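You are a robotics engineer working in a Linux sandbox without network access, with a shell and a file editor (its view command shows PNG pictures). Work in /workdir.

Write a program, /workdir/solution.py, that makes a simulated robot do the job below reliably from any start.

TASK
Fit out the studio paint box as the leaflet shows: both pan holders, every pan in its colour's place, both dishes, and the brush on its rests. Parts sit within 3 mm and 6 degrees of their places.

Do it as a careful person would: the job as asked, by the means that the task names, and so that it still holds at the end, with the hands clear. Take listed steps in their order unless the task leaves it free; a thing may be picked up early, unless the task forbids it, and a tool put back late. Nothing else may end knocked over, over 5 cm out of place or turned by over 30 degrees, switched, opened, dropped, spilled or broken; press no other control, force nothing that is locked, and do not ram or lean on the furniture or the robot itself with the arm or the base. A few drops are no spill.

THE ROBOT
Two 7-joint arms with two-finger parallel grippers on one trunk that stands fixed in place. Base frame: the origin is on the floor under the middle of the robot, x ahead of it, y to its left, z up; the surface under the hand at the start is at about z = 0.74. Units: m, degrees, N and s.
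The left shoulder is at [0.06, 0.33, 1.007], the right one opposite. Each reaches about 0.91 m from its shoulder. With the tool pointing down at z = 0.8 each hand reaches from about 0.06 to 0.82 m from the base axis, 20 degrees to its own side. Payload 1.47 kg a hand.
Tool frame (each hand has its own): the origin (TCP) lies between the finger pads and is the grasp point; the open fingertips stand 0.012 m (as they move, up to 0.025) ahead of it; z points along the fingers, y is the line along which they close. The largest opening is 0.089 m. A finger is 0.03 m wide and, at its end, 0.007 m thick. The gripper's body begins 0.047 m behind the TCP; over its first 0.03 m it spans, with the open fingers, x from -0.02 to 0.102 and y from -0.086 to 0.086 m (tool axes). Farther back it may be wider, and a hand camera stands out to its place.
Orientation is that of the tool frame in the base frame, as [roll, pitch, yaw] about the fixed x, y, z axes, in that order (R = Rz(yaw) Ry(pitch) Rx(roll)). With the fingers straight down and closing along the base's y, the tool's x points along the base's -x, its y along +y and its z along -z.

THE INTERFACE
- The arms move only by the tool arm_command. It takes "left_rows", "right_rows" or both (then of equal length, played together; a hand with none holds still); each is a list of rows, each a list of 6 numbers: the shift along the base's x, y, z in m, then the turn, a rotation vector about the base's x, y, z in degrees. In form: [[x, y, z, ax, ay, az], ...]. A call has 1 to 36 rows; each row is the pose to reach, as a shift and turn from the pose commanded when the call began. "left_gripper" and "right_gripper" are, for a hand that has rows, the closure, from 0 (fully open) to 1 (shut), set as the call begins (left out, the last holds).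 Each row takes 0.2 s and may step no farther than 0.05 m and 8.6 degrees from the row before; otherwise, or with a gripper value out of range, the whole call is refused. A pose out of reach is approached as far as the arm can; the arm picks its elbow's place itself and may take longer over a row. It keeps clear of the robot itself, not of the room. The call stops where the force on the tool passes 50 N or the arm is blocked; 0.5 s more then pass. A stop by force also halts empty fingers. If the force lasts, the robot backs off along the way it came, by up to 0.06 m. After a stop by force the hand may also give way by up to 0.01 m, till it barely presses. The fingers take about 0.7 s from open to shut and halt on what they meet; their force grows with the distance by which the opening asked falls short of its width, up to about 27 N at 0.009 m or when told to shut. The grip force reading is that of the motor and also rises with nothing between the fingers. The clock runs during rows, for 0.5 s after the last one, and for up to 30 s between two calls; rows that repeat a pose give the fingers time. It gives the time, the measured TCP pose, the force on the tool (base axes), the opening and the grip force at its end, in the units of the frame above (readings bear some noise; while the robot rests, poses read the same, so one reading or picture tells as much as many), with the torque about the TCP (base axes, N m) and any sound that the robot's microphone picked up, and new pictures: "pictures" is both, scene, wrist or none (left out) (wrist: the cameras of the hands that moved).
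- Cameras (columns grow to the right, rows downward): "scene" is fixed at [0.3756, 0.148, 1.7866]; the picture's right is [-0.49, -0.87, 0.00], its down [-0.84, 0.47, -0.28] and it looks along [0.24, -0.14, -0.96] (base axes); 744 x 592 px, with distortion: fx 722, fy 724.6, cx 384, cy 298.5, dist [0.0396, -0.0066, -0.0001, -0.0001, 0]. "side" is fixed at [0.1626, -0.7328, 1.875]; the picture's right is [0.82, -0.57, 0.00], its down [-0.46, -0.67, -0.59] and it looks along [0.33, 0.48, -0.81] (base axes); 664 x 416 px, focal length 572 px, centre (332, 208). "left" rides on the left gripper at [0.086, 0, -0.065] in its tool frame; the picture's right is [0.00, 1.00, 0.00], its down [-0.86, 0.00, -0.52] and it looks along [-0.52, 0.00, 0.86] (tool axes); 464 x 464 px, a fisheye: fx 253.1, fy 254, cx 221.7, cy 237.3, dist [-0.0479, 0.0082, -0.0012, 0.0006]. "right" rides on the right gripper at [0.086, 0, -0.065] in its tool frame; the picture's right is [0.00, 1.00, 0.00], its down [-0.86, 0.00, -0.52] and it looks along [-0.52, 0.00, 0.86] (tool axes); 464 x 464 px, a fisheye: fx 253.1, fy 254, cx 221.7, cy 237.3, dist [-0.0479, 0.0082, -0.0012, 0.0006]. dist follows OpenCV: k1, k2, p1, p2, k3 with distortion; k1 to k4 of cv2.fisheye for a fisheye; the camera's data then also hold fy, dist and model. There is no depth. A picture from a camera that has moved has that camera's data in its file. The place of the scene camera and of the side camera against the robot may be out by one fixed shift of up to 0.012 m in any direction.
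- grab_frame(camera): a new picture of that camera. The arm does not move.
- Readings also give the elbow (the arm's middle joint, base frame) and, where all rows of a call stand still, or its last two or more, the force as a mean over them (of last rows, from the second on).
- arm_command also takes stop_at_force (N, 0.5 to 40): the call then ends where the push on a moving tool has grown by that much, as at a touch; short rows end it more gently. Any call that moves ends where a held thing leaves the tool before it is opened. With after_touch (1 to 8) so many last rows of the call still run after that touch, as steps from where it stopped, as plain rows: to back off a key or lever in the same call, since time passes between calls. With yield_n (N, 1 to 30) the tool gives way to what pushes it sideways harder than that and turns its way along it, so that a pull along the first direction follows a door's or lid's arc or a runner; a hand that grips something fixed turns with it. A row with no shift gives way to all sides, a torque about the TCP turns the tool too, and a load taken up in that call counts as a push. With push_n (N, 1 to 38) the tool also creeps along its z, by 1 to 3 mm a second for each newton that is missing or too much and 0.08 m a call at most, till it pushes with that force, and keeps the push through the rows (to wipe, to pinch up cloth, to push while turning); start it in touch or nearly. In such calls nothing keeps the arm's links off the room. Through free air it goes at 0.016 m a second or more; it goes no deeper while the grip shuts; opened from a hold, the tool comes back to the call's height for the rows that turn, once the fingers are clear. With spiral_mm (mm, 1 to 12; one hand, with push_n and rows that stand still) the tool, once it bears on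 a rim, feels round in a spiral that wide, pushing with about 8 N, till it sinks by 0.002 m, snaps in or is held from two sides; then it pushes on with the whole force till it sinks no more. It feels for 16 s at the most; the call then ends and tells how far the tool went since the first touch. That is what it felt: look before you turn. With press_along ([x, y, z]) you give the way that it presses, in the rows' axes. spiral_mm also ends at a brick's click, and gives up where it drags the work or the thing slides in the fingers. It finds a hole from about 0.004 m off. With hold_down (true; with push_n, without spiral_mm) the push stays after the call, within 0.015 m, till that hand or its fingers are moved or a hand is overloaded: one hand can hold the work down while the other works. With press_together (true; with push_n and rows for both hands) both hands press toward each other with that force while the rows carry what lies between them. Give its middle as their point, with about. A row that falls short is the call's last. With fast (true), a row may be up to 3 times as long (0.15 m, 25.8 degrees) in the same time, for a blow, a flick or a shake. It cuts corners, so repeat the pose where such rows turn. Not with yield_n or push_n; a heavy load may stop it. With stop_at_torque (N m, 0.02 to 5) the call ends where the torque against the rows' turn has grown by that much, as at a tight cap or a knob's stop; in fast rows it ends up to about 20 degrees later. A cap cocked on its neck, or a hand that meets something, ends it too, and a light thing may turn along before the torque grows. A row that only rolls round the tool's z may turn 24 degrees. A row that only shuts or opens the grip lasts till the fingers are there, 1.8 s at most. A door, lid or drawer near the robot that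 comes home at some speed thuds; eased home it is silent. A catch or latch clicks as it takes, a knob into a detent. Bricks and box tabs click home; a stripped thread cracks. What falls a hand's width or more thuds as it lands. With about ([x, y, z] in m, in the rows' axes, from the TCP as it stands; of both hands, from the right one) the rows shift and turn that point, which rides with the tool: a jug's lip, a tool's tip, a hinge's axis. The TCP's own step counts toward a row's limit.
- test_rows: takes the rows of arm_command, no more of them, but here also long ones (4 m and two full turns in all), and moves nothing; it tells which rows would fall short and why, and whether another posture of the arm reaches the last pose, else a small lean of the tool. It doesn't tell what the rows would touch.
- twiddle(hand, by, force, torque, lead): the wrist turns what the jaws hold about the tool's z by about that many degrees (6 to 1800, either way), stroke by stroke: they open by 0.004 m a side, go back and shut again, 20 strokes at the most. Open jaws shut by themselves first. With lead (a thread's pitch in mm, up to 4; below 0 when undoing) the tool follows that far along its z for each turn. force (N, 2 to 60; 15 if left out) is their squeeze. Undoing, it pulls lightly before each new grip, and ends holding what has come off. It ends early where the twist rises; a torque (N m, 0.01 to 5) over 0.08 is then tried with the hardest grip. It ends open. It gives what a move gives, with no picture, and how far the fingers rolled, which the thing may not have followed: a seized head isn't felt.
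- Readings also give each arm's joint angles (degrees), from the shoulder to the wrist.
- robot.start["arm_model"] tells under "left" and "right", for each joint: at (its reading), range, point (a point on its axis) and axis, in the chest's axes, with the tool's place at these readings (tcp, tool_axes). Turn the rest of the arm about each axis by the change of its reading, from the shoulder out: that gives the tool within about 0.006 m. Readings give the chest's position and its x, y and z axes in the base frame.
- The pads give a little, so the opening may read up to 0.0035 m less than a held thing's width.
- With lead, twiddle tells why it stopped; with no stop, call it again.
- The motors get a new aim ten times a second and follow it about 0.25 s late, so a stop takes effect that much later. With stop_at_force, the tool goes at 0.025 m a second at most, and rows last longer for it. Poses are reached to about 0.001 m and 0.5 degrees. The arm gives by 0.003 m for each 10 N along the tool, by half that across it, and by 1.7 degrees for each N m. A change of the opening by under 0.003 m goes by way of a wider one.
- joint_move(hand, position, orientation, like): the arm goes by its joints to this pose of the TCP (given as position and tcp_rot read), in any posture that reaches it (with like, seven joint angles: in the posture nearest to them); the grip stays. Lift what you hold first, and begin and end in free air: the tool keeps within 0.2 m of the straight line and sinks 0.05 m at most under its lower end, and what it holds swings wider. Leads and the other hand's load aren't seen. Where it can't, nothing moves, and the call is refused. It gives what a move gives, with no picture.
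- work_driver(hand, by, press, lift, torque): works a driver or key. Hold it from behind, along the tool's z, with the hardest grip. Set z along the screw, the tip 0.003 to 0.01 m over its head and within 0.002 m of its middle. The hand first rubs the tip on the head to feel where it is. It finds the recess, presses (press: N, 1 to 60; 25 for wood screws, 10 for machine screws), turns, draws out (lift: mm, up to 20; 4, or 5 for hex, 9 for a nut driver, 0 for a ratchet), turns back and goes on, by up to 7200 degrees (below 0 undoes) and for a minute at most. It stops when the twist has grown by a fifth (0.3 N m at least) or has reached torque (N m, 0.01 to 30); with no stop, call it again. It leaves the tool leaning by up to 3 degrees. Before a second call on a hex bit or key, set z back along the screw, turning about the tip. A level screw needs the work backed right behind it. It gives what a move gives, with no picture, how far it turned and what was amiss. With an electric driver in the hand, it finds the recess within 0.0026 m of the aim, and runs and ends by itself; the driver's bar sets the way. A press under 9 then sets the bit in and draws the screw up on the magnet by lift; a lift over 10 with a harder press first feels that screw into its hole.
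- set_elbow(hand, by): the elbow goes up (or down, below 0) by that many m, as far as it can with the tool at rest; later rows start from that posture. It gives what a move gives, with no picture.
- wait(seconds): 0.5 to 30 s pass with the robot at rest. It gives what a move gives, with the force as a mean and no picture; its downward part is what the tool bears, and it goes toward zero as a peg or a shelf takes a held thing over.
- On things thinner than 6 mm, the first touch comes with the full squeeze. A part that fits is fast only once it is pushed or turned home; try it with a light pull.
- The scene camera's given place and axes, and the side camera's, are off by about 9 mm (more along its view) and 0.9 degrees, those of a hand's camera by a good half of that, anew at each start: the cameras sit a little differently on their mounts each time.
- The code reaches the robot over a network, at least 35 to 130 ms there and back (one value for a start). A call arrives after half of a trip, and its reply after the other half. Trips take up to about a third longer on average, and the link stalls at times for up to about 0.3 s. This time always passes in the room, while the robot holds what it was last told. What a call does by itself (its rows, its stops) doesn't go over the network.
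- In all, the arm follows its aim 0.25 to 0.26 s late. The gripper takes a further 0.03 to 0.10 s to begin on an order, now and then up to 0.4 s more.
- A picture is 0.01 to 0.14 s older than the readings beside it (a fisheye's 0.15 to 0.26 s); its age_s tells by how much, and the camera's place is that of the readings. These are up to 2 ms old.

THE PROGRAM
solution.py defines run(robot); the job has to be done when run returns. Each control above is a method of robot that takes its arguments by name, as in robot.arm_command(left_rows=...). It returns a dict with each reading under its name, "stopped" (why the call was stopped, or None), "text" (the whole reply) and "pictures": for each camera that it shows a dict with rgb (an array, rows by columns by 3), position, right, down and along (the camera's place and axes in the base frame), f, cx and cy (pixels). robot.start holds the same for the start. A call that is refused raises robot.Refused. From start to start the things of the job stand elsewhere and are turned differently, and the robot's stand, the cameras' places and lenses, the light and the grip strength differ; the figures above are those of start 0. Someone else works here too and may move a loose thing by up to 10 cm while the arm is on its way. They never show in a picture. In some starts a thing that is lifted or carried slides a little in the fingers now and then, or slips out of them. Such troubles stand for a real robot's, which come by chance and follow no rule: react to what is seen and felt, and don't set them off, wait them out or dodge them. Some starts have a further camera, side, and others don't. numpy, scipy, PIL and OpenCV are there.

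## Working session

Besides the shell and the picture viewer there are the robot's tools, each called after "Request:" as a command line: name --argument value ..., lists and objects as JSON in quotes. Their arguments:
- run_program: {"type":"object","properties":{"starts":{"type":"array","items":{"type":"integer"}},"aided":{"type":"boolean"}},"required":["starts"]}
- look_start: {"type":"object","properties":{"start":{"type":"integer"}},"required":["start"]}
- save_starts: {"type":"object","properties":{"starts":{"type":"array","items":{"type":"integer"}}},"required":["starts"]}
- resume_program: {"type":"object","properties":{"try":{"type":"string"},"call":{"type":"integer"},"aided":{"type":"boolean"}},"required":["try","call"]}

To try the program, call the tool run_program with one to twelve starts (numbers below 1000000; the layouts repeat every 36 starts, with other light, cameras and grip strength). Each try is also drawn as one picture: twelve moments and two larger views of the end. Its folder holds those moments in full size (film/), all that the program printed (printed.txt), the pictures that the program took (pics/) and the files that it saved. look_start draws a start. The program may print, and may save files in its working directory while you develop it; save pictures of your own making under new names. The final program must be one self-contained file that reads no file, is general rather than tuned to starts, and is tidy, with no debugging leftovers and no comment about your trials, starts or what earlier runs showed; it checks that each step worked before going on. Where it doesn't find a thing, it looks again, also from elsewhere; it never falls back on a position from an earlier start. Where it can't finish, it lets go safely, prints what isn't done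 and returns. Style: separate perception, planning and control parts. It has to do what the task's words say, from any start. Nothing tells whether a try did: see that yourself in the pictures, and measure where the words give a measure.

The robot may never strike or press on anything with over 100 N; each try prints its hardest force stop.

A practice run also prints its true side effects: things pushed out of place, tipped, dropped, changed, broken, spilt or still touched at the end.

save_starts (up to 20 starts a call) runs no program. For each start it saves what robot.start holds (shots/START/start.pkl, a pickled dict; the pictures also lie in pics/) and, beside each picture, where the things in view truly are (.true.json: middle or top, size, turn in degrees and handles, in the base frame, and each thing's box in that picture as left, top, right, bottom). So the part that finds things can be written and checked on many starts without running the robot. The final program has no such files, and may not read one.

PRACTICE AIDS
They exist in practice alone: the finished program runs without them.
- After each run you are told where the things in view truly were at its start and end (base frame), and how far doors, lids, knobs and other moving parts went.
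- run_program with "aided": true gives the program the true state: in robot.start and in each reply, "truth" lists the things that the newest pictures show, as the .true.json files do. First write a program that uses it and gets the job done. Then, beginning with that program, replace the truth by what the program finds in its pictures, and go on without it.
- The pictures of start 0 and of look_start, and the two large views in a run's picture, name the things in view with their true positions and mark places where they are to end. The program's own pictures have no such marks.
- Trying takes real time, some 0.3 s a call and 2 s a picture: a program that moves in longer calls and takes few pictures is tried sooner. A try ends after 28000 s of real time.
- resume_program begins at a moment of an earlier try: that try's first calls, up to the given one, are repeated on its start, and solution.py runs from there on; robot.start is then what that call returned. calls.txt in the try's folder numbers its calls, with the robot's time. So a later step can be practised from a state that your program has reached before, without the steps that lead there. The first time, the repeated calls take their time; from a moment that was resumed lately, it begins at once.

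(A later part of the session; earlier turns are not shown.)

```bash
cd /workdir && cat dev/xlib.py dev/x3.py | head -110; grep -E "fine|in |shut|FH" runs/006_start3/printed.txt | head -60
```

```text
import numpy as np, pickle, time
from scipy.spatial.transform import Rotation as Rot
def Rz(d): return Rot.from_euler('z',d,degrees=True).as_matrix()
def Ry(d): return Rot.from_euler('y',d,degrees=True).as_matrix()
def Rx(d): return Rot.from_euler('x',d,degrees=True).as_matrix()
DOWN=np.diag([-1.,1.,-1.])
def tool(yaw=0,tilt=0,roll=0):
    # tilt>0 raises the camera
    return Rz(yaw)@DOWN@Ry(tilt)@Rx(roll)
class X:
    def __init__(s,robot):
        s.r=robot; s.last=robot.start; s.log=[('start',robot.start)]
    def pose(s,h):
        return np.array(s.last[h+'_position']),Rot.from_euler('xyz',s.last[h+'_tcp_rot'],degrees=True).as_matrix()
    def rec(s,tag,rep):
        s.last=rep; s.log.append((tag,rep)); return rep
    def go(s,h,p,R=None,grip=None,pic=None,tag='',step=0.04,hold=0,**kw):
        p0,R0=s.pose(h)
        if R is None: R=R0
        d=np.array(p)-p0; rv=np.degrees(Rot.from_matrix(R@R0.T).as_rotvec())
        n=int(max(1,np.ceil(np.linalg.norm(d)/step),np.ceil(np.linalg.norm(rv)/8)))
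        rows=[[float(v) for v in np.r_[d,rv]*(i+1)/n] for i in range(n)]
        rows+= [rows[-1]]*hold
        a={h+'_rows':rows}; a.update(kw)
        if grip is not None: a[h+'_gripper']=grip
        if pic: a['pictures']=pic
        t=time.time()
        rep=s.rec(tag,s.r.arm_command(**a))
        p1,R1=s.pose(h)
        print(tag,h,'err',np.round((p1-p)*1000,1),np.round(np.degrees(Rot.from_matrix(R1@R.T).as_rotvec()),2),'q',rep[h+'_joint angles'],'w',rep[h+'_gripper_width'],'F',rep[h+'_ft_force'],rep['stopped'],'t',rep['time_s'],'%.1fs'%(time.time()-t))
        return rep
    def snap(s,cam,tag=''):
        t=time.time(); rep=s.r.grab_frame(camera=cam); s.log.append((tag,rep)); return rep
    def save(s): pickle.dump(s.log,open('log.pkl','wb'))
SH={'left':np.array([0.06,0.33,1.007]),'right':np.array([0.06,-0.33,1.007])}
def az(h,p): return np.degrees(np.arctan2(p[1]-SH[h][1],p[0]-SH[h][0]))
def jm(x,h,p,yaw,tilt=0,tag='jm'):
    R=tool(yaw,tilt); a=az(h,p); q7=(-180-a+yaw+180)%360-180
    like=[-a if h=='left' else a,0,0,100,0,80,q7]
    rep=x.rec(tag,x.r.joint_move(hand=h,position=[float(v) for v in p],orientation=[float(v) for v in Rot.from_matrix(R).as_euler('xyz',degrees=True)],like=[float(v) for v in like]))
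    print(tag,h,np.round((np.array(rep[h+'_position'])-p)*1000,1),rep[h+'_joint angles'],rep['time_s'],rep['stopped'])
def view(x,h,tag,target,yaw,tilt,dist,pic='wrist',roll=0):
    R=tool(yaw,tilt,roll)
    al=R@np.array([-0.52,0,0.86]); cam=np.array(target)-al*dist
    p=cam-R@np.array([0.086,0,-0.065])
    x.go(h,p,R,pic=pic,tag=tag,hold=1)
def ext(w): return float(np.interp(w,[0,.018,.0305,.0445,.062,.089],[.0244,.0255,.025,.0236,.0206,.0125]))
def clo(w): return float(np.interp(w,[0,.0179,.0305,.0445,.062,.089],[1,.8,.65,.5,.3,0]))
def fine(x,h,p,R,tag='fine',n=3,**k):
    for i in range(n):
        if np.linalg.norm(x.pose(h)[0]-p)<0.0004: break
        x.go(h,p,R,tag=tag)
    if k: x.go(h,x.pose(h)[0],None,tag=tag,**k)
def run(robot):
    x=X(robot)
    x.go('right',[0.35,-0.45,1.05],tool(0),tag='park')
    view(x,'left','leaf0',[0.86,0.05,0.87],0,-25,0.33)
    view(x,'left','leaf1',[0.83,-0.08,0.82],0,-25,0.22)
    view(x,'left','leaf2',[0.83,-0.11,0.81],0,-25,0.16); x.snap('left','leaf2b')
    view(x,'left','leaf3',[0.86,0.12,0.85],15,-20,0.25)
    view(x,'left','leaf4',[0.83,-0.06,0.80],10,-15,0.19); x.snap('left','leaf4b')
    x.go('left',[0.45,0.2,0.98],tool(0),tag='back')
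    jm(x,'right',np.array([0.3,-0.5,0.98]),180)
    jm(x,'left',np.array([0.5,0.05,0.93]),150)
    B=np.array([0.57,0.0,0.758])
    def cal(h,y0):
        for i,(yaw,tilt,d) in enumerate([(0,0,0.2),(70,5,0.2),(100,20,0.18),(0,-15,0.2),(-70,5,0.2),(-100,20,0.18)]):
            view(x,h,'tmp',B,y0+yaw,tilt,d,pic=None); x.go(h,x.pose(h)[0],None,pic='wrist',tag='box%d'%i)
    cal('left',150)
    view(x,'left','tmp',B,180,10,0.16,pic=None)
    for d in [(0,0,0),(2,0,0),(0,2,0),(0,0,-2),(-2,0,0),(0,-2,0),(0,0,2),(0,0,-10),(0,0,10),(0,0,0)]:
        x.rec('small',robot.arm_command(left_rows=[[v/1000 for v in d]+[0,0,0]]*2,pictures='wrist'))
    def xfer(h,tag,a,ya,top,w,depth,b,yb,floor,extra=0.012):
        e=ext(w); z=top-depth+e
        x.go(h,[a[0],a[1],z+0.05],tool(ya),grip=clo(w+extra),tag=tag+' hover',pic='wrist',hold=2)
        x.go(h,[a[0],a[1],z+0.002],tool(ya),tag=tag+' down',step=0.015); fine(x,h,np.array([a[0],a[1],z]),tool(ya),tag=tag+' fine')
        x.go(h,x.pose(h)[0],None,grip=1,tag=tag+' shut',pic='wrist')
        x.go(h,[a[0],a[1],z+0.04],tool(ya),tag=tag+' lift',step=0.015,pic='wrist',hold=1)
        x.go(h,[b[0],b[1],floor+e+0.04],tool(yb),tag=tag+' carry',step=0.03,pic='wrist',hold=1)
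        x.go(h,[b[0],b[1],floor+e+0.008],tool(yb),tag=tag+' low',step=0.015); fine(x,h,np.array([b[0],b[1],floor+e+0.008]),tool(yb),tag=tag+' fine',pic='wrist')
        x.go(h,[b[0],b[1],floor+e-0.004],tool(yb),tag=tag+' in',step=0.002,stop_at_force=3,pic='wrist')
        print('   tip z',x.last[h+'_position'][2]-e)
        x.go(h,x.pose(h)[0],None,grip=clo(w+0.008),tag=tag+' open',pic='wrist')
        x.go(h,[b[0],b[1],floor+e+0.05],tool(yb),tag=tag+' up',step=0.02,pic='wrist',hold=1)
    x.go('left',[0.6,0.26,0.86],tool(90),tag='way')
    xfer('left','FH',(0.678,0.262),90,0.766,0.038,0.004,(0.626,0.0),90,0.758)
    xfer('left','HH',(0.740,0.262),90,0.766,0.027,0.004,(0.575,0.0),90,0.758)
    T={t['name']:t for t in robot.start['truth']}
    for n,i in [('red full pan',2),('pink full pan',3)]:
        t=T[n]; ya=(t['yaw']-90)%180+90
        xfer('left',n,t['centre'],ya,t['foot_top_z'][1],0.030,0.005,(0.626,(3-i)*0.02657),90,0.762)
    x.go('left',[0.5,0.3,0.9],tool(150),tag='way',grip=0)
    x.go('left',[0.35,0.5,0.95],tool(180),tag='park')
    x.go('right',[0.5,-0.1,0.93],tool(210),tag='way')
    cal('right',210)
    x.go('right',[0.6,-0.2,0.88],tool(200),tag='way')
    for n,i in [('green half pan',3),('teal half pan',4)][::-1]:
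        t=T[n]; ya=(t['yaw']-100)%180+100
        if t['centre'][0]<0.76: xfer('right',n,t['centre'],ya,t['foot_top_z'][1],0.019,0.005,(0.575,(3.5-i)*0.02325),270,0.762)
    D=np.array([0.735,-0.24,0.76])
    for i,(o,yaw,tilt,d) in enumerate([((0,0),270,0,0.16),((0,0.03),270,20,0.14),((0,-0.03),270,-10,0.16),((0,0),180,20,0.17),((0,0),90,10,0.15),((0,0.03),90,-10,0.16),((0,0),50,0,0.17)]):
        view(x,'right','tmp',D+[o[0],o[1],0],yaw,tilt,d,pic=None); x.go('right',x.pose('right')[0],None,pic='wrist',tag='brush%d'%i,grip=0)
    D=np.array([0.55,-0.25,0.76])
    for i,(o,yaw,tilt,d) in enumerate([((0,0),90,0,0.16),((0,0),140,-15,0.17),((0,0),200,20,0.14),((0,0),270,-10,0.16),((0,0),270,25,0.14)]):
        view(x,'right','tmp',D+[o[0],o[1],0],yaw,tilt,d,pic=None); x.go('right',x.pose('right')[0],None,pic='wrist',tag='dish%d'%i)
    x.save()
FH hover left err [-0.8 -0.1  0.5] [-0.   0.   0.3] q [5.1, 36.8, 1.5, 87.1, -1.1, 56.1, -82.8] w 0.05 F [0.0, -0.4, 0.6] None t 62.7 1.4s
FH down left err [ 1.2 -0.2 -1.3] [-0.   0.   0.3] q [4.9, 41.4, 1.7, 88.1, -1.4, 50.5, -82.6] w 0.05 F [0.0, 0.4, 0.3] None t 64.1 0.6s
FH fine left err [0.1 0.1 0.4] [-0.  -0.  -0.2] q [4.8, 41.3, 1.8, 88.4, -1.5, 50.3, -83.0] w 0.05 F [-0.3, 0.1, -0.5] None t 64.9 0.6s
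FH fine left err [0.  0.1 0.1] [-0.  -0.  -0.2] q [4.8, 41.3, 1.8, 88.4, -1.5, 50.3, -83.0] w 0.05 F [0.6, 0.5, -0.1] None t 65.7 0.3s
FH shut left err [0.  0.  0.1] [-0.1  0.   0. ] q [4.8, 41.3, 1.8, 88.4, -1.5, 50.3, -83.1] w 0.0382 F [-0.5, -0.1, -0.2] None t 66.7 1.2s
FH lift left err [-0.4 -0.6  0.4] [-0.   0.1  0.3] q [4.8, 37.7, 2.0, 87.3, -1.5, 55.1, -82.5] w 0.0382 F [0.3, -0.7, -1.0] None t 68.1 1.6s
FH carry left err [ 28.7 154.    1.1] [-0.2  0.  -0.4] q [12.9, 37.8, 4.4, 88.0, -3.1, 54.3, -72.2] w 0.0 F [-0.9, -2.6, 0.3] stopped in row 5 (left hand): the held thing left the tool; the commanded pose is now the measured one t 69.7 1.8s
FH low left err [0.3 4.4 0.4] [0.2 0.2 0.4] q [25.8, 47.7, 5.9, 76.6, -5.4, 56.3, -56.8] w 0.0 F [-0.8, -0.2, 0.0] None t 72.5 1.7s
FH fine left err [0.1 0.1 0.2] [ 0.2  0.1 -0.1] q [26.1, 48.1, 6.0, 75.9, -5.5, 56.5, -56.9] w 0.0 F [0.1, -0.2, -0.3] None t 73.3 0.4s
FH fine left err [ 0.   0.2 -0.2] [0. 0. 0.] q [26.1, 48.2, 6.0, 75.9, -5.5, 56.5, -56.9] w 0.0 F [-0.4, -0.1, -0.2] None t 74.1 1.2s
FH in left err [0.  0.4 0. ] [-0.1 -0.1  0. ] q [25.9, 48.8, 6.1, 76.9, -5.5, 54.4, -56.9] w 0.0 F [0.5, -0.1, 0.3] None t 76.2 1.7s
FH open left err [-0.1 -0.1 -1.9] [0. 0. 0.] q [26.0, 48.9, 6.0, 77.0, -5.6, 54.1, -56.8] w 0.0473 F [-0.6, -1.2, -3.0] None t 77.3 1.7s
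FH up left err [-0.3  0.   0.4] [-0.2 -0.2 -0.1] q [25.7, 44.4, 6.7, 75.3, -5.3, 60.4, -57.0] w 0.0456 F [0.0, 0.2, 0.0] None t 78.8 1.3s
HH fine left err [-0.2 -0.4  0.3] [-0.1 -0.1  0. ] q [4.1, 54.8, 2.8, 64.3, -2.6, 60.8, -83.1] w 0.0386 F [-0.6, -0.5, 0.9] None t 83.7 0.5s
HH fine left err [-0.3 -0.7 -0.2] [-0.1 -0.1  0. ] q [4.0, 54.9, 2.9, 64.3, -2.6, 60.8, -83.1] w 0.0386 F [-0.4, -0.4, -0.5] None t 84.4 0.5s
HH fine left err [-0.2 -0.7 -0.1] [0.3 0.3 0. ] q [4.3, 55.3, 2.7, 63.4, -2.8, 61.6, -82.9] w 0.0386 F [0.7, -0.8, 0.2] None t 85.2 0.4s
HH shut left err [-0.1  0.  -0.1] [0. 0. 0.] q [4.3, 55.4, 2.7, 63.4, -2.8, 61.6, -82.9] w 0.0269 F [0.1, 0.8, -0.1] None t 86.2 1.4s
HH fine left err [ 0.2 -0.1 -0.3] [-0.1 -0.   0. ] q [26.4, 39.3, 7.8, 91.5, -6.4, 49.6, -53.5] w 0.0269 F [0.2, 0.4, -0.9] None t 92.8 0.6s
HH fine left err [ 0.5 -0.1  0.6] [-0.1 -0.   0. ] q [26.3, 39.2, 7.8, 91.4, -6.4, 49.7, -53.6] w 0.0269 F [0.2, -0.7, -0.2] None t 93.6 0.9s
HH fine left err [-0.4  0.6 -0.7] [-0.1 -0.   0. ] q [26.3, 39.2, 7.8, 91.8, -6.4, 49.5, -53.6] w 0.0269 F [-0.4, 0.4, 0.2] None t 94.4 0.6s
HH fine left err [ 0.  -0.1  0. ] [0. 0. 0.] q [26.3, 39.2, 7.8, 91.8, -6.4, 49.5, -53.6] w 0.0269 F [-0.4, -0.3, -1.9] None t 95.2 1.2s
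HH in left err [-0.3  0.4  5.5] [ 0.3 -0.   0. ] q [26.6, 39.9, 7.6, 91.5, -6.8, 49.2, -53.2] w 0.0269 F [0.0, 0.4, 1.1] stopped in row 6 (left hand): the force on the tool changed by as much as was asked; the commanded pose now lies on the row's line, as far along as the tool got t 97.0 2.1s
red full pan fine left err [ 1.4 -0.4  0.8] [ 0.19 -0.21  0.4 ] q [25.0, 4.1, -3.5, 151.0, -0.1, 24.8, 19.0] w 0.0422 F [-0.3, 0.5, -0.3] None t 104.8 0.7s
red full pan fine left err [-0.7  0.2 -0.1] [-0.09  0.11 -0.1 ] q [24.7, 4.0, -3.4, 151.3, 1.0, 24.7, 17.4] w 0.0422 F [0.6, 0.5, 0.3] None t 105.6 0.5s
red full pan fine left err [0.9 0.3 0.1] [-0.09  0.11 -0.2 ] q [24.7, 4.2, -3.4, 151.0, 1.0, 24.8, 17.3] w 0.0422 F [0.6, -0.5, 0.4] None t 106.4 0.4s
red full pan shut left err [-0.7  0.1 -0.2] [ 0.  -0.   0.1] q [24.7, 4.1, -3.4, 151.1, 1.0, 24.8, 17.4] w 0.0302 F [0.1, 0.0, 0.0] None t 107.4 1.2s
red full pan fine left err [-0.2 -0.2  0.2] [0. 0. 0.] q [22.7, 44.5, 7.5, 81.6, -6.5, 54.0, -58.2] w 0.0302 F [0.1, 0.3, -0.1] None t 113.9 1.2s
red full pan in left err [ 0.2 -0.1  1. ] [0.2 0.1 0. ] q [22.8, 46.0, 7.3, 80.9, -6.7, 53.7, -58.1] w 0.0302 F [-0.6, 0.0, 0.7] stopped in row 7 (left hand): the force on the tool changed by as much as was asked; the commanded pose now lies on the row's line, as far along as the tool got t 116.2 2.2s
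pink full pan fine left err [ 0.8 -0.9  0.1] [ 0.16  0.38 -0.2 ] q [2.4, -8.2, -9.4, 165.7, -4.0, 22.8, -12.5] w 0.0419 F [0.3, -0.1, -0.4] None t 124.0 0.5s
pink full pan fine left err [-0.2 -0.1 -0. ] [ 0.13 -0.43 -0.2 ] q [2.2, -8.7, -9.6, 166.4, -4.2, 21.8, -12.6] w 0.0419 F [-0.7, -0.2, 0.8] None t 124.8 0.5s
pink full pan shut left err [ 0.4 -0.1  0. ] [ 0.1  -0.02  0.  ] q [2.2, -8.6, -9.5, 166.4, -4.3, 21.7, -12.5] w 0.0302 F [-1.1, -0.6, 2.3] None t 126.0 1.3s
pink full pan fine left err [ 0.1 -0.5  0.7] [-0.   0.1  0.2] q [23.2, 48.0, 10.2, 75.7, -9.0, 57.2, -54.8] w 0.0302 F [0.3, 0.0, -0.2] None t 133.4 0.5s
pink full pan fine left err [ 0.1 -0.4  0.4] [-0.   0.2  0.2] q [23.2, 48.0, 10.2, 75.7, -9.0, 57.2, -54.8] w 0.0302 F [0.2, -0.6, -0.5] None t 134.2 1.0s
pink full pan fine left err [-0.2  0.8 -0.3] [-0.  -0.5 -0.2] q [23.1, 47.3, 10.2, 77.2, -9.3, 55.8, -55.0] w 0.0302 F [0.1, 0.2, -0.4] None t 135.1 0.5s
pink full pan fine left err [-0.1 -0.5  0.1] [ 0.  -0.  -0.1] q [23.2, 47.4, 10.2, 77.0, -9.3, 55.9, -55.0] w 0.0302 F [0.2, 0.1, 0.4] None t 135.8 1.1s
pink full pan in left err [ 0.1 -0.2  1.3] [0.1 0.  0. ] q [23.3, 48.9, 10.1, 76.2, -9.3, 55.8, -54.8] w 0.0302 F [0.4, 0.1, 0.0] stopped in row 6 (left hand): the force on the tool changed by as much as was asked; the commanded pose now lies on the row's line, as far along as the tool got t 137.9 2.0s
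teal half pan fine right err [ 0.  -0.1  0.4] [ 0.06 -0.13  0.1 ] q [26.3, 61.2, -24.6, 58.0, 23.7, 65.0, 25.3] w 0.0316 F [1.0, -0.5, 0.2] None t 175.9 0.4s
teal half pan fine right err [-0.1 -0.4  0.1] [-0.04 -0.09  0.1 ] q [26.2, 61.2, -24.6, 58.0, 23.7, 65.0, 25.3] w 0.0316 F [0.3, 0.6, 0.0] None t 176.7 0.4s
teal half pan fine right err [-0.1 -0.4  0.1] [-0.04 -0.09  0.1 ] q [26.3, 61.2, -24.6, 58.0, 23.7, 65.0, 25.3] w 0.0316 F [1.0, 0.5, 0.3] None t 177.5 0.3s
teal half pan shut right err [-0.5  0.6  0.2] [ 0.46  0.35 -0.  ] q [26.0, 61.3, -24.3, 57.7, 23.9, 65.5, 25.2] w 0.0191 F [0.9, 0.6, 0.2] None t 178.5 1.2s
teal half pan fine right err [ 0.   0.3 -0.4] [ 0.2 -0.1 -0.2] q [37.3, 37.5, -6.7, 93.6, 5.5, 49.0, -61.5] w 0.0188 F [0.4, -0.6, -0.1] None t 185.7 0.6s
teal half pan fine right err [-0.3  0.   0.6] [-0.1  0.1  0.2] q [37.2, 37.6, -6.7, 93.3, 5.4, 49.5, -61.8] w 0.0188 F [-0.6, 0.2, 0.2] None t 186.5 0.5s
teal half pan fine right err [-0.2  0.1  0.9] [-0.   0.1  0.2] q [37.2, 37.6, -6.7, 93.3, 5.4, 49.5, -61.7] w 0.0188 F [1.1, -0.1, 0.7] None t 187.3 0.5s
teal half pan fine right err [0. 0. 0.] [0. 0. 0.] q [37.2, 37.6, -6.7, 93.3, 5.4, 49.5, -61.7] w 0.0188 F [0.6, -1.0, 1.2] None t 188.1 1.2s
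teal half pan in right err [ 0.  -0.4  5.3] [-0.   0.   0.2] q [37.1, 38.2, -6.5, 93.6, 5.4, 48.5, -61.8] w 0.0188 F [-0.5, -0.5, 1.1] stopped in row 6 (right hand): the force on the tool changed by as much as was asked; the commanded pose now lies on the row's line, as far along as the tool got t 189.9 2.2s
```

```bash
cd /workdir; ls; ls src dev; wc -l src/*.py; cat src/00_head.py src/10_hand.py
```

```text
data
dev
pics
runs
shots
solution.py
src
start0
v
dev:
cal5L.npy
cal6L.npy
cal6R.npy
collect.py
data.py
fake.py
hook.py
m1.py
m2.py
m3.py
m4.py
m5.py
m6.py
m7.py
m8.py
mont.py
t1.py
t10.py
t11.py
t12.py
t13.py
t14.py
t2.py
t3.py
t4.py
t5.py
t6.py
t7.py
t8.py
t9.py
t_reach.py
vlib.py
x1.py
x2.py
x3.py
xlib.py

src:
00_head.py
10_hand.py
12_shapes.py
20_camera.py
22_fit.py
24_find.py
26_pans.py
30_reach.py
40_control.py
  194 src/00_head.py
   38 src/10_hand.py
  245 src/12_shapes.py
   89 src/20_camera.py
  190 src/22_fit.py
  199 src/24_find.py
  107 src/26_pans.py
   83 src/30_reach.py
   69 src/40_control.py
 1214 total
"""Fit out the studio paint box as its leaflet shows.

The file has five parts: the known shapes, perception (pictures to poses), planning (poses to
grasps and paths), control (paths to robot calls) and the job itself. Lengths are in metres and
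angles in degrees; a pose is a 4 x 4 matrix, or a stack of them.
"""
import itertools
from dataclasses import dataclass, field, replace

import cv2
import numpy as np
from scipy.optimize import linear_sum_assignment
from scipy.spatial.transform import Rotation

MM = 1e-3
UP = np.array([0.0, 0.0, 1.0])
SIDES = ("left", "right")


# ----------------------------------------------------------------------------------------------
# Geometry
# ----------------------------------------------------------------------------------------------

def unit(v):
    v = np.asarray(v, float)
    return v / (np.linalg.norm(v, axis=-1, keepdims=True) + 1e-12)


def dot(a, b):
    return np.sum(a * b, axis=-1)


def wrap(angle, period=360.0):
    return (angle + period / 2) % period - period / 2


def pose(position=(0, 0, 0), turn=(0, 0, 0)):
    """The pose with this position and this rotation vector; both may be stacked."""
    position, turn = np.broadcast_arrays(np.asarray(position, float), np.asarray(turn, float))
    out = np.zeros(position.shape[:-1] + (4, 4))
    matrices = Rotation.from_rotvec(np.radians(turn).reshape(-1, 3)).as_matrix()
    out[..., :3, :3] = matrices.reshape(turn.shape + (3,))
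    out[..., :3, 3] = position
    out[..., 3, 3] = 1
    return out


def spin(axis, angle):
    """A turn about the x, y or z axis (0, 1, 2)."""
    return pose(turn=np.multiply.outer(angle, np.eye(3)[axis]))


def level(x, y, z, yaw=0.0):
    return pose(np.stack(np.broadcast_arrays(x, y, z), -1), np.multiply.outer(yaw, UP))


def inverse(frame):
    return np.linalg.inv(frame)


def origin(frame):
    return frame[..., :3, 3]


def turn_of(frame):
    """The rotation vector of a pose."""
    vectors = Rotation.from_matrix(frame[..., :3, :3].reshape(-1, 3, 3)).as_rotvec()
    return np.degrees(vectors).reshape(frame.shape[:-2] + (3,))


def yaw_of(frame):
    return np.degrees(np.arctan2(frame[..., 1, 0], frame[..., 0, 0]))


def lean_of(frame):
    """How far a pose's z axis is from upright."""
    return np.degrees(np.arccos(np.clip(frame[..., 2, 2], -1, 1)))


def rotate(frame, vectors):
    return vectors @ np.swapaxes(frame[..., :3, :3], -1, -2)


def transform(frame, points):
    return rotate(frame, points) + frame[..., None, :3, 3]


def nudge(frame, shift=(0, 0, 0), turn=(0, 0, 0)):
    """A pose shifted, and turned about its own origin, along the base's axes."""
    out = pose(turn=turn) @ frame
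    position = origin(frame) + np.asarray(shift, float)
    out = np.broadcast_to(out, np.broadcast_shapes(out.shape, position.shape[:-1] + (4, 4))).copy()
    out[..., :3, 3] = position
    return out


def turn_between(a, b):
    """The shortest rotation vector that takes the unit vector a to b."""
    axis = np.cross(a, b)
    return unit(axis) * np.degrees(np.arctan2(np.linalg.norm(axis, axis=-1), dot(a, b)))[..., None]


def grid(*values):
    """One flat array per argument, together running through every combination."""
    return [g.ravel() for g in np.meshgrid(*values, indexing="ij")]


CORNERS = np.array(list(itertools.product((-1.0, 1.0), repeat=3)))


class Solids:
    """A set of oriented blocks, for tests of clearance and of sight."""

    def __init__(self, frames=(), halves=()):
        self.frames = np.asarray(frames, float).reshape(-1, 4, 4)
        self.halves = np.asarray(halves, float).reshape(-1, 3)

    @classmethod
    def spanning(cls, *spans):
        """Blocks along the axes, each given as x0, x1, y0, y1, z0, z1 in mm."""
        spans = np.array(spans, float).reshape(-1, 3, 2) * MM
        return cls(pose(spans.mean(2)), np.ptp(spans, axis=2) / 2)

    @classmethod
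    def join(cls, sets):
        sets = [cls()] + list(sets)
        return cls(np.concatenate([s.frames for s in sets]), np.concatenate([s.halves for s in sets]))

    def __len__(self):
        return len(self.halves)

    def at(self, frame):
        return Solids(frame @ self.frames, self.halves)

    def grown(self, margin):
        return Solids(self.frames, np.maximum(self.halves + margin, 1e-5))

    def corners(self):
        return transform(self.frames, CORNERS * self.halves[:, None])

    def _local(self, points):
        return (points[..., None, :, :] - origin(self.frames)[:, None]) @ self.frames[:, :3, :3]

    def distances(self, points):
        """From each block (rows) to each point (columns)."""
        outside = np.abs(self._local(np.reshape(points, (-1, 3)))) - self.halves[:, None]
        return np.linalg.norm(np.maximum(outside, 0), axis=-1)

    def near(self, points, radius):
        keep = self.distances(points).min(1, initial=np.inf) < radius
        return Solids(self.frames[keep], self.halves[keep])

    def _entries(self, starts, ends):
        """For each line, the share of its length at which it first enters a block."""
        start = self._local(starts)
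        span = self._local(ends) - start + 1e-12
        a, b = (-self.halves[:, None] - start) / span, (self.halves[:, None] - start) / span
        enter, leave = np.minimum(a, b).max(-1), np.maximum(a, b).min(-1)
        return np.where((enter < leave) & (leave > 0), enter, np.inf).min(0, initial=np.inf)

    def hide(self, eye, points):
        """Which points lie behind or inside a block, seen from the eye."""
        return self._entries(eye[None], points) < 1

    def top(self, points):
        """The height of the highest block over or under each point."""
        ground = np.reshape(points, (-1, 3)) * [1, 1, 0]
        return 2 - self._entries(ground + 2 * UP, ground + UP)

    def clearance(self, movers, frames, limit=20 * MM):
        """The least gap to the blocks `movers` at each of these poses (below 0: overlap)."""
        placed = (frames.reshape(-1, 1, 4, 4) @ movers.frames).reshape(-1, 4, 4)
        halves = np.tile(movers.halves, (len(placed) // len(movers), 1))
        close = self.distances(origin(placed)) < np.linalg.norm(halves, axis=1) + limit
        i, j = np.nonzero(close)
        gaps = np.full(len(placed), limit)
        np.minimum.at(gaps, j, block_gaps(self.frames[i], self.halves[i], placed[j], halves[j]))
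        return gaps.reshape(frames.shape[:-2] + (len(movers),)).min(-1)


def block_gaps(frames_a, halves_a, frames_b, halves_b):
    """The widest gap along any separating axis, for pairs of blocks."""
    to_a = np.swapaxes(frames_a[:, :3, :3], 1, 2)
    turn = to_a @ frames_b[:, :3, :3]
    shift = (to_a @ (origin(frames_b) - origin(frames_a))[..., None])[..., 0]
    own, other = np.broadcast_to(np.eye(3), turn.shape), np.swapaxes(turn, 1, 2)
    crossed = np.cross(own[:, :, None], other[:, None]).reshape(-1, 9, 3)
    axes = np.concatenate([own, other, crossed], 1)
    length = np.linalg.norm(axes, axis=2)
    gaps = (np.abs(dot(axes, shift[:, None])) - dot(np.abs(axes), halves_a[:, None])
            - dot(np.abs(axes @ turn), halves_b[:, None]))
    return np.where(length > 0.05, gaps / np.maximum(length, 0.05), -np.inf).max(1, initial=-np.inf)


# ----------------------------------------------------------------------------------------------
# Known shapes: the hand
# ----------------------------------------------------------------------------------------------

OPENINGS = np.array([0, 17.9, 30.5, 44.5, 62, 89]) * MM
CLOSURES = np.array([1, 0.8, 0.65, 0.5, 0.3, 0])
TIP_REACHES = np.array([24.4, 25.5, 25.0, 23.6, 20.6, 12.5]) * MM
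PAD_HALF_WIDTH = 15 * MM

HAND_BODY = Solids.spanning((-25, 25, -55, 55, -90, -47), (-38, 38, -55, 55, -140, -90),
                            (-58, -32, -17, 17, -125, -78), (-48, 48, -48, 48, -270, -140))
HAND_CAMERA = Solids.spanning((72, 110, -17, 17, -100, -61), (20, 80, -25, 25, -105, -68))


def closure_for(opening):
    return float(np.interp(opening, OPENINGS, CLOSURES))


def tip_reach(opening):
    """How far the fingertips stand ahead of the TCP."""
    return np.interp(opening, OPENINGS, TIP_REACHES)


def finger_solids(opening, widest=None):
    """Both fingers in the tool frame; with `widest`, the room they sweep in opening to that."""
    widest = opening if widest is None else widest
    inner, outer = opening / MM / 2, widest / MM / 2
    tip = max(tip_reach(opening), tip_reach(widest)) / MM
    finger = [(-15, 15, inner, outer + 7, tip - 40, tip), (-8, 8, inner, outer + 13.5, tip - 40, tip - 7),
              (-13, 13, inner, outer + 30, tip - 53, tip - 38),
              (-13, 13, inner, min(outer + 52, 86), tip - 75, tip - 50)]
    return Solids.spanning(*finger, *[(x0, x1, -y1, -y0, z0, z1) for x0, x1, y0, y1, z0, z1 in finger])


def hand_solids(opening, widest=None):
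    return Solids.join([finger_solids(opening, widest), HAND_BODY, HAND_CAMERA])
```

```bash
cd /workdir; cat src/12_shapes.py src/20_camera.py
```

```text
# ----------------------------------------------------------------------------------------------
# Known shapes: the kit and its surroundings (drawn in mm)
# ----------------------------------------------------------------------------------------------

@dataclass(eq=False)
class Edges:
    """Short straight pieces of a shape's edges.

    Each has two ends, the normals of the faces on its left and right, and a sign: 1 if the left
    face looks lighter than what lies beyond the edge, -1 if darker, 0 if it may be either.
    `channels` mixes the colours in which that is judged. The edges of a `turned` shape are its
    outline, which faces the eye from any side of its x axis.
    """
    ends: np.ndarray
    faces: np.ndarray
    signs: np.ndarray
    channels: np.ndarray = field(default_factory=lambda: np.eye(3, dtype=np.float32))
    turned: bool = False

    @classmethod
    def join(cls, *sets):
        return cls(*(np.concatenate([getattr(s, key) for s in sets]) for key in ("ends", "faces", "signs")))

    @classmethod
    def outline(cls, corners, z, sign=0, hole=False):
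        """The border of a face that looks up; its corners run anticlockwise."""
        points = np.c_[corners[::-1] if hole else corners, np.full(len(corners), z)] * MM
        ends = np.stack([points, np.roll(points, -1, 0)], 1)
        walls = np.cross(unit(ends[:, 1] - ends[:, 0]), UP)
        return cls(ends, np.stack([np.broadcast_to(UP, walls.shape), walls], 1), np.full(len(ends), sign))

    @classmethod
    def block(cls, size):
        ends, faces = [], []
        for a, b in itertools.combinations(CORNERS, 2):
            if np.sum(a != b) == 1:
                ends.append(np.array([a, b]) * size / 2 * MM)
                faces.append(np.diag(a)[a == b])
        return cls(np.array(ends), np.array(faces), np.zeros(len(ends)))

    def at(self, frame):
        return replace(self, ends=transform(frame, self.ends), faces=rotate(frame, self.faces))

    def split(self, length):
        """The same edges in pieces of about this length."""
        counts = np.maximum(np.round(np.linalg.norm(self.ends[:, 1] - self.ends[:, 0], axis=1) / length), 1)
        index = np.repeat(np.arange(len(counts)), counts.astype(int))
        shares = np.concatenate([np.c_[np.arange(n), np.arange(n) + 1] / n for n in counts])[..., None]
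        ends = self.ends[index, :1] * (1 - shares) + self.ends[index, 1:] * shares
        return replace(self, ends=ends, faces=self.faces[index], signs=self.signs[index])

    def facing(self, frames, eye):
        """The poses at which to draw these edges for an eye."""
        if not self.turned:
            return frames
        sight = ((eye - origin(frames))[..., None, :] @ frames[..., :3, :3])[..., 0, :]
        return frames @ spin(0, np.degrees(np.arctan2(-sight[..., 1], sight[..., 2])))


def rectangle(length, width, x=0.0, y=0.0):
    return np.array([[-1, -1], [1, -1], [1, 1], [-1, 1]]) * [length / 2, width / 2] + [x, y]


def circle(radius, x=0.0, y=0.0, count=20):
    angles = np.arange(count) * 2 * np.pi / count
    return np.c_[np.cos(angles), np.sin(angles)] * radius * (1 + 3.3 / count ** 2) + [x, y]


@dataclass(eq=False)
class Shape:
    """What is known of a kind of thing. `size` is that of its main body, centred on its origin."""
    name: str
    size: np.ndarray
    edges: Edges
    solids: Solids

    def __post_init__(self):
        self.size = np.array(self.size) * MM


class Face:
    """The face of a pan that looks up when the pan is turned by `lie`."""

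    RIM = 1.3 * MM

    def __init__(self, shape, lie=(0, 0, 0)):
        self.shape, self.lie, self.painted = shape, pose(turn=lie), not any(lie)
        self.size = np.abs(self.lie[:3, :3]) @ shape.size
        self.frame = inverse(self.lie) @ pose([0, 0, self.size[2] / 2])

    def probes(self, slack):
        """Its middle, then three rings of points: inside its border, on its rim and outside it."""
        along, side = grid([-0.85, -0.3, 0.3, 0.85], [-1, 1])
        lengthwise = np.r_[np.c_[along, 0 * side], np.c_[0 * side, along]]
        outward = np.r_[np.c_[0 * along, side], np.c_[side, 0 * along]]
        steps = (-self.RIM - slack, -0.4 * self.RIM, slack) if self.painted else (-slack, slack, slack)
        half = self.size[:2] / 2
        points = np.concatenate([[[0, 0]]] + [lengthwise * (half + steps[0]) + outward * (half + s) for s in steps])
        return np.c_[points, np.zeros(len(points))].astype(np.float32)

    @property
    def edges(self):
        length, width = self.size[:2] / MM
        outlines = [Edges.outline(rectangle(length, width), 0, sign=1)]
        if self.painted:
            outlines.append(Edges.outline(rectangle(length - 2 * self.RIM / MM, width - 2 * self.RIM / MM), 0, sign=-1))
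        return Edges.join(*outlines).at(self.frame)


def pan_shape(name, width, length):
    edges = Edges.block(np.array([width, length, 10]))
    return Shape(name, (width, length, 10), edges,
                 Solids.spanning((-width / 2, width / 2, -length / 2, length / 2, -5, 5)))


def pocket_places(count):
    return (np.arange(count) - (count - 1) / 2) * 186 / count


def holder_shape(name, pan, count):
    pocket, width = pan.size[:2] / MM + 1.6, pan.size[1] / MM + 8
    edges = Edges.join(Edges.outline(rectangle(200, width), 4, sign=1),
                       *[Edges.outline(rectangle(*pocket, x), 4, sign=1, hole=True) for x in pocket_places(count)])
    solids = Solids.spanning((-100, 100, -width / 2, width / 2, -4, 4),
                             (-100, -97, -8, 8, 4, 18), (97, 100, -8, 8, 4, 18))
    return Shape(name, (200, width, 8), edges.split(25 * MM), solids)


def dish_shape():
    edges = Edges.join(Edges.outline(circle(27), 9.5, sign=1), Edges.outline(circle(23.5), 10.5, sign=1, hole=True))
    bands = Solids.join([Solids.spanning((-27, 27, -7.3, 7.3, 2, 11), (-22, 22, -6, 6, -11, 2)).at(spin(2, angle))
                         for angle in range(0, 180, 30)])
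    return Shape("dish", (54, 54, 22), edges, bands)


def brush_shape():
    corners = np.array([[-48, -5], [34.5, -5], [50, -0.5], [50, 0.5], [34.5, 5], [-48, 5]])
    golden = np.array([[1.0], [0.0], [-1.0]], np.float32)
    edges = replace(Edges.outline(corners, 0, sign=1), channels=golden, turned=True).split(10 * MM)
    return Shape("brush", (96, 10, 10), edges, Solids.spanning((-48, 50, -5, 5, -5, 5)))


def rest_solids(y=0.0, z=0.0):
    """The two forks that bear the brush, standing at this height."""
    forks = [(x - 3, x + 3, y0, y1, z, z + height) for x in (-22, 22)
             for y0, y1, height in ((y - 8.5, y + 8.5, 6), (y - 8.5, y - 5.5, 12), (y + 5.5, y + 8.5, 12))]
    return Solids.spanning(*forks)


def box_shape():
    """The origin is the middle of the top face."""
    hollows = [rectangle(202, 40, 0, 56), rectangle(202, 29, 0, 5), circle(23, -83, -50), circle(23, 83, -50)]
    edges = Edges.join(Edges.outline(rectangle(232, 168), 0),
                       *[Edges.outline(h, 0, sign=1, hole=True) for h in hollows])
    solids = Solids.join([Solids.spanning((-116, 116, -84, 84, -18, 0)), rest_solids(-50)])
    return Shape("box", (232, 168, 18), edges.split(16 * MM), solids)


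def leaflet_shape():
    """The origin is the middle of the lower edge; the board leans away along y."""
    edges = Edges.join(*[Edges.outline(rectangle(x1 - x0, y1 - y0, (x0 + x1) / 2, (y0 + y1) / 2), 0, sign=-1)
                         for x0, x1, y0, y1 in LEAFLET_PANELS])
    solids = Solids.join([Solids.spanning((-211, 211, 6, 306, -8, 0)).at(LEAFLET_SLOPE),
                          Solids.spanning((-211, 211, 5, 175, 0, 5), (-2000, 2000, 175, 200, 0, 1000))])
    return Shape("leaflet", (420, 297, 0), edges.split(20 * MM).at(LEAFLET_SLOPE), solids)


LEAFLET_SLOPE = spin(0, 60)
LEAFLET_PANELS = ((57, 194.3, 21.3, 120.3), (-94, 43, 33.7, 120.3))
LEAFLET_PLAN_MIDDLE, LEAFLET_PLAN_SCALE = np.array([125.7, 70.8]), 0.592
LEAFLET_SHADE = 0.78

FULL_PAN, HALF_PAN = pan_shape("full pan", 19, 30), pan_shape("half pan", 16, 19)
FULL_HOLDER, HALF_HOLDER = holder_shape("full pan holder", FULL_PAN, 7), holder_shape("half pan holder", HALF_PAN, 8)
DISH, BRUSH, BOX, LEAFLET = dish_shape(), brush_shape(), box_shape(), leaflet_shape()
MAT = Shape("mat", (230, 230, 9), Edges.block(np.array([230, 230, 9])).split(20 * MM),
            Solids.spanning((-115, 115, -115, 115, -4.5, 4.5)))
STRIP = Shape("strip", (8, 86, 10), Edges.block(np.array([8, 86, 10])).split(20 * MM),
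              Solids.spanning((-4, 4, -43, 43, -5, 5)))
CRADLE = Shape("cradle", (50, 17, 12), Edges.join(*[Edges.outline(rectangle(6, 17, x), 10) for x in (-22, 22)]),
               rest_solids())
PANS, HOLDERS = (FULL_PAN, HALF_PAN), (FULL_HOLDER, HALF_HOLDER)
FACES = [Face(shape, lie) for shape in PANS for lie in ((0, 0, 0), (0, 90, 0), (90, 0, 0))]


@dataclass
class Row:
    """A holder, the pans that it takes, and where its slot lies across the box (mm)."""
    holder: Shape
    pan: Shape
    count: int
    y: float


ROWS = (Row(FULL_HOLDER, FULL_PAN, 7, 56), Row(HALF_HOLDER, HALF_PAN, 8, 5))


@dataclass(eq=False)
class Place:
    """Where a part belongs, in the box's frame; a pan's place also has its pocket's number and its holder's place."""
    name: str
    shape: Shape
    frame: np.ndarray
    step: int
    pocket: int = None
    within: "Place" = None


def kit_places():
    """Every part's place, with the leaflet's step that fills it."""
    places = []
    for step, row in enumerate(ROWS, 3):
        slot = Place(row.holder.name, row.holder, pose(np.array([0, row.y, 0]) * MM), 2)
        places += [slot] + [Place(f"{row.pan.name} {n + 1}", row.pan, pose(np.array([x, row.y, 5]) * MM), step, n, slot)
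                            for n, x in enumerate(pocket_places(row.count))]
    places += [Place(f"dish {n}", DISH, pose(np.array([x, -50, 7]) * MM), 5) for n, x in ((1, -83), (2, 83))]
    places.append(Place("brush", BRUSH, pose(np.array([0, -50, 11]) * MM), 5))
    return sorted(places, key=lambda place: place.step)


PLACES = kit_places()


@dataclass(eq=False)
class Thing:
    """A shape at a pose. A part that sits where it belongs has that `seat`; a pan has the `tint` that was seen."""
    shape: Shape
    frame: np.ndarray
    quality: float = 1.0
    tint: np.ndarray = None
    seat: Place = None

    @property
    def position(self):
        return origin(self.frame)

    @property
    def solids(self):
        return self.shape.solids.at(self.frame)

    @property
    def upright(self):
        return lean_of(self.frame) < 1


# ----------------------------------------------------------------------------------------------
# Perception: the hand cameras
# ----------------------------------------------------------------------------------------------

class Camera:
    """A fisheye camera on a hand: its lens, its mount in the tool frame and its colour cast."""

    FIELD = 58.0

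    def __init__(self, data, tool):
        self.focal = np.array([data["f"], data["fy"]], np.float32)
        self.centre = np.array([data["cx"], data["cy"]], np.float32)
        self.bend = np.array(data["dist"], np.float32)
        self.shape = data["rgb"].shape[:2]
        frame = pose(data["position"])
        frame[:3, :3] = Rotation.from_matrix(np.c_[data["right"], data["down"], data["along"]]).as_matrix()
        self.mount = inverse(tool) @ frame
        self.balance = np.ones(3, np.float32)
        self._masks = {}

    def _stretch(self, angle):
        square = angle * angle
        k = self.bend
        return 1 + square * (k[0] + square * (k[1] + square * (k[2] + square * k[3])))

    def pixels(self, local):
        """Where points given in the camera's own frame appear."""
        radius = np.hypot(local[..., 0], local[..., 1]) + 1e-9
        angle = np.minimum(np.arctan2(radius, local[..., 2]), 1.5)
        return local[..., :2] * (angle * self._stretch(angle) / radius)[..., None] * self.focal + self.centre

    def rays(self, pixels):
        offset = (pixels - self.centre) / self.focal
        radius = np.linalg.norm(offset, axis=-1, keepdims=True) + 1e-9
        angle = radius
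        for _ in range(6):
            angle = radius / self._stretch(angle)
        return np.concatenate([offset / radius * np.sin(angle), np.cos(angle)], -1)

    def mask(self, opening):
        """1 where the picture shows the room, 0 at its rim and where the hand is in the way."""
        key = round(opening / MM)
        if key not in self._masks:
            rows, columns = self.shape
            rays = self.rays(np.stack(np.meshgrid(np.arange(0, columns, 2), np.arange(0, rows, 2)), -1) + 0.5)
            hand = Solids.join([finger_solids(opening).grown(0.8 * MM), HAND_BODY])
            hidden = hand.hide(origin(self.mount), transform(self.mount, rays.reshape(-1, 3)))
            free = ~hidden.reshape(rays.shape[:2]) & (rays[..., 2] > np.cos(np.radians(self.FIELD)))
            free = cv2.resize(free.astype(np.uint8), (columns, rows), interpolation=cv2.INTER_NEAREST)
            free = cv2.erode(free, np.ones((5, 5), np.uint8), borderValue=0)
            self._masks[key] = free.astype(np.float32)
        return self._masks[key]


def sample(image, pixels):
    """The image's values at these places, 0 outside it."""
    flat = np.ascontiguousarray(pixels, np.float32).reshape(-1, 2)
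    padded = np.zeros((len(flat) // 1024 + 1, 1024, 2), np.float32)
    padded.reshape(-1, 2)[:len(flat)] = flat
    values = cv2.remap(image, padded, None, cv2.INTER_LINEAR)
    return values.reshape((-1,) + image.shape[2:])[:len(flat)].reshape(pixels.shape[:-1] + image.shape[2:])


class Picture:
    """One picture of a hand camera, with the tool pose at which it was taken."""

    def __init__(self, camera, rgb, tool, opening):
        self.camera, self.rgb, self.tool, self.opening = camera, rgb, tool, opening

    @property
    def frame(self):
        return self.tool @ self.camera.mount

    @property
    def eye(self):
        return origin(self.frame)

    @property
    def image(self):
        return self.rgb * self.camera.balance

    def project(self, points):
        frame = self.frame.astype(points.dtype)
        return self.camera.pixels((points - origin(frame)) @ frame[:3, :3])

    def shows(self, pixels):
        return sample(self.camera.mask(self.opening), pixels) > 0.99
```

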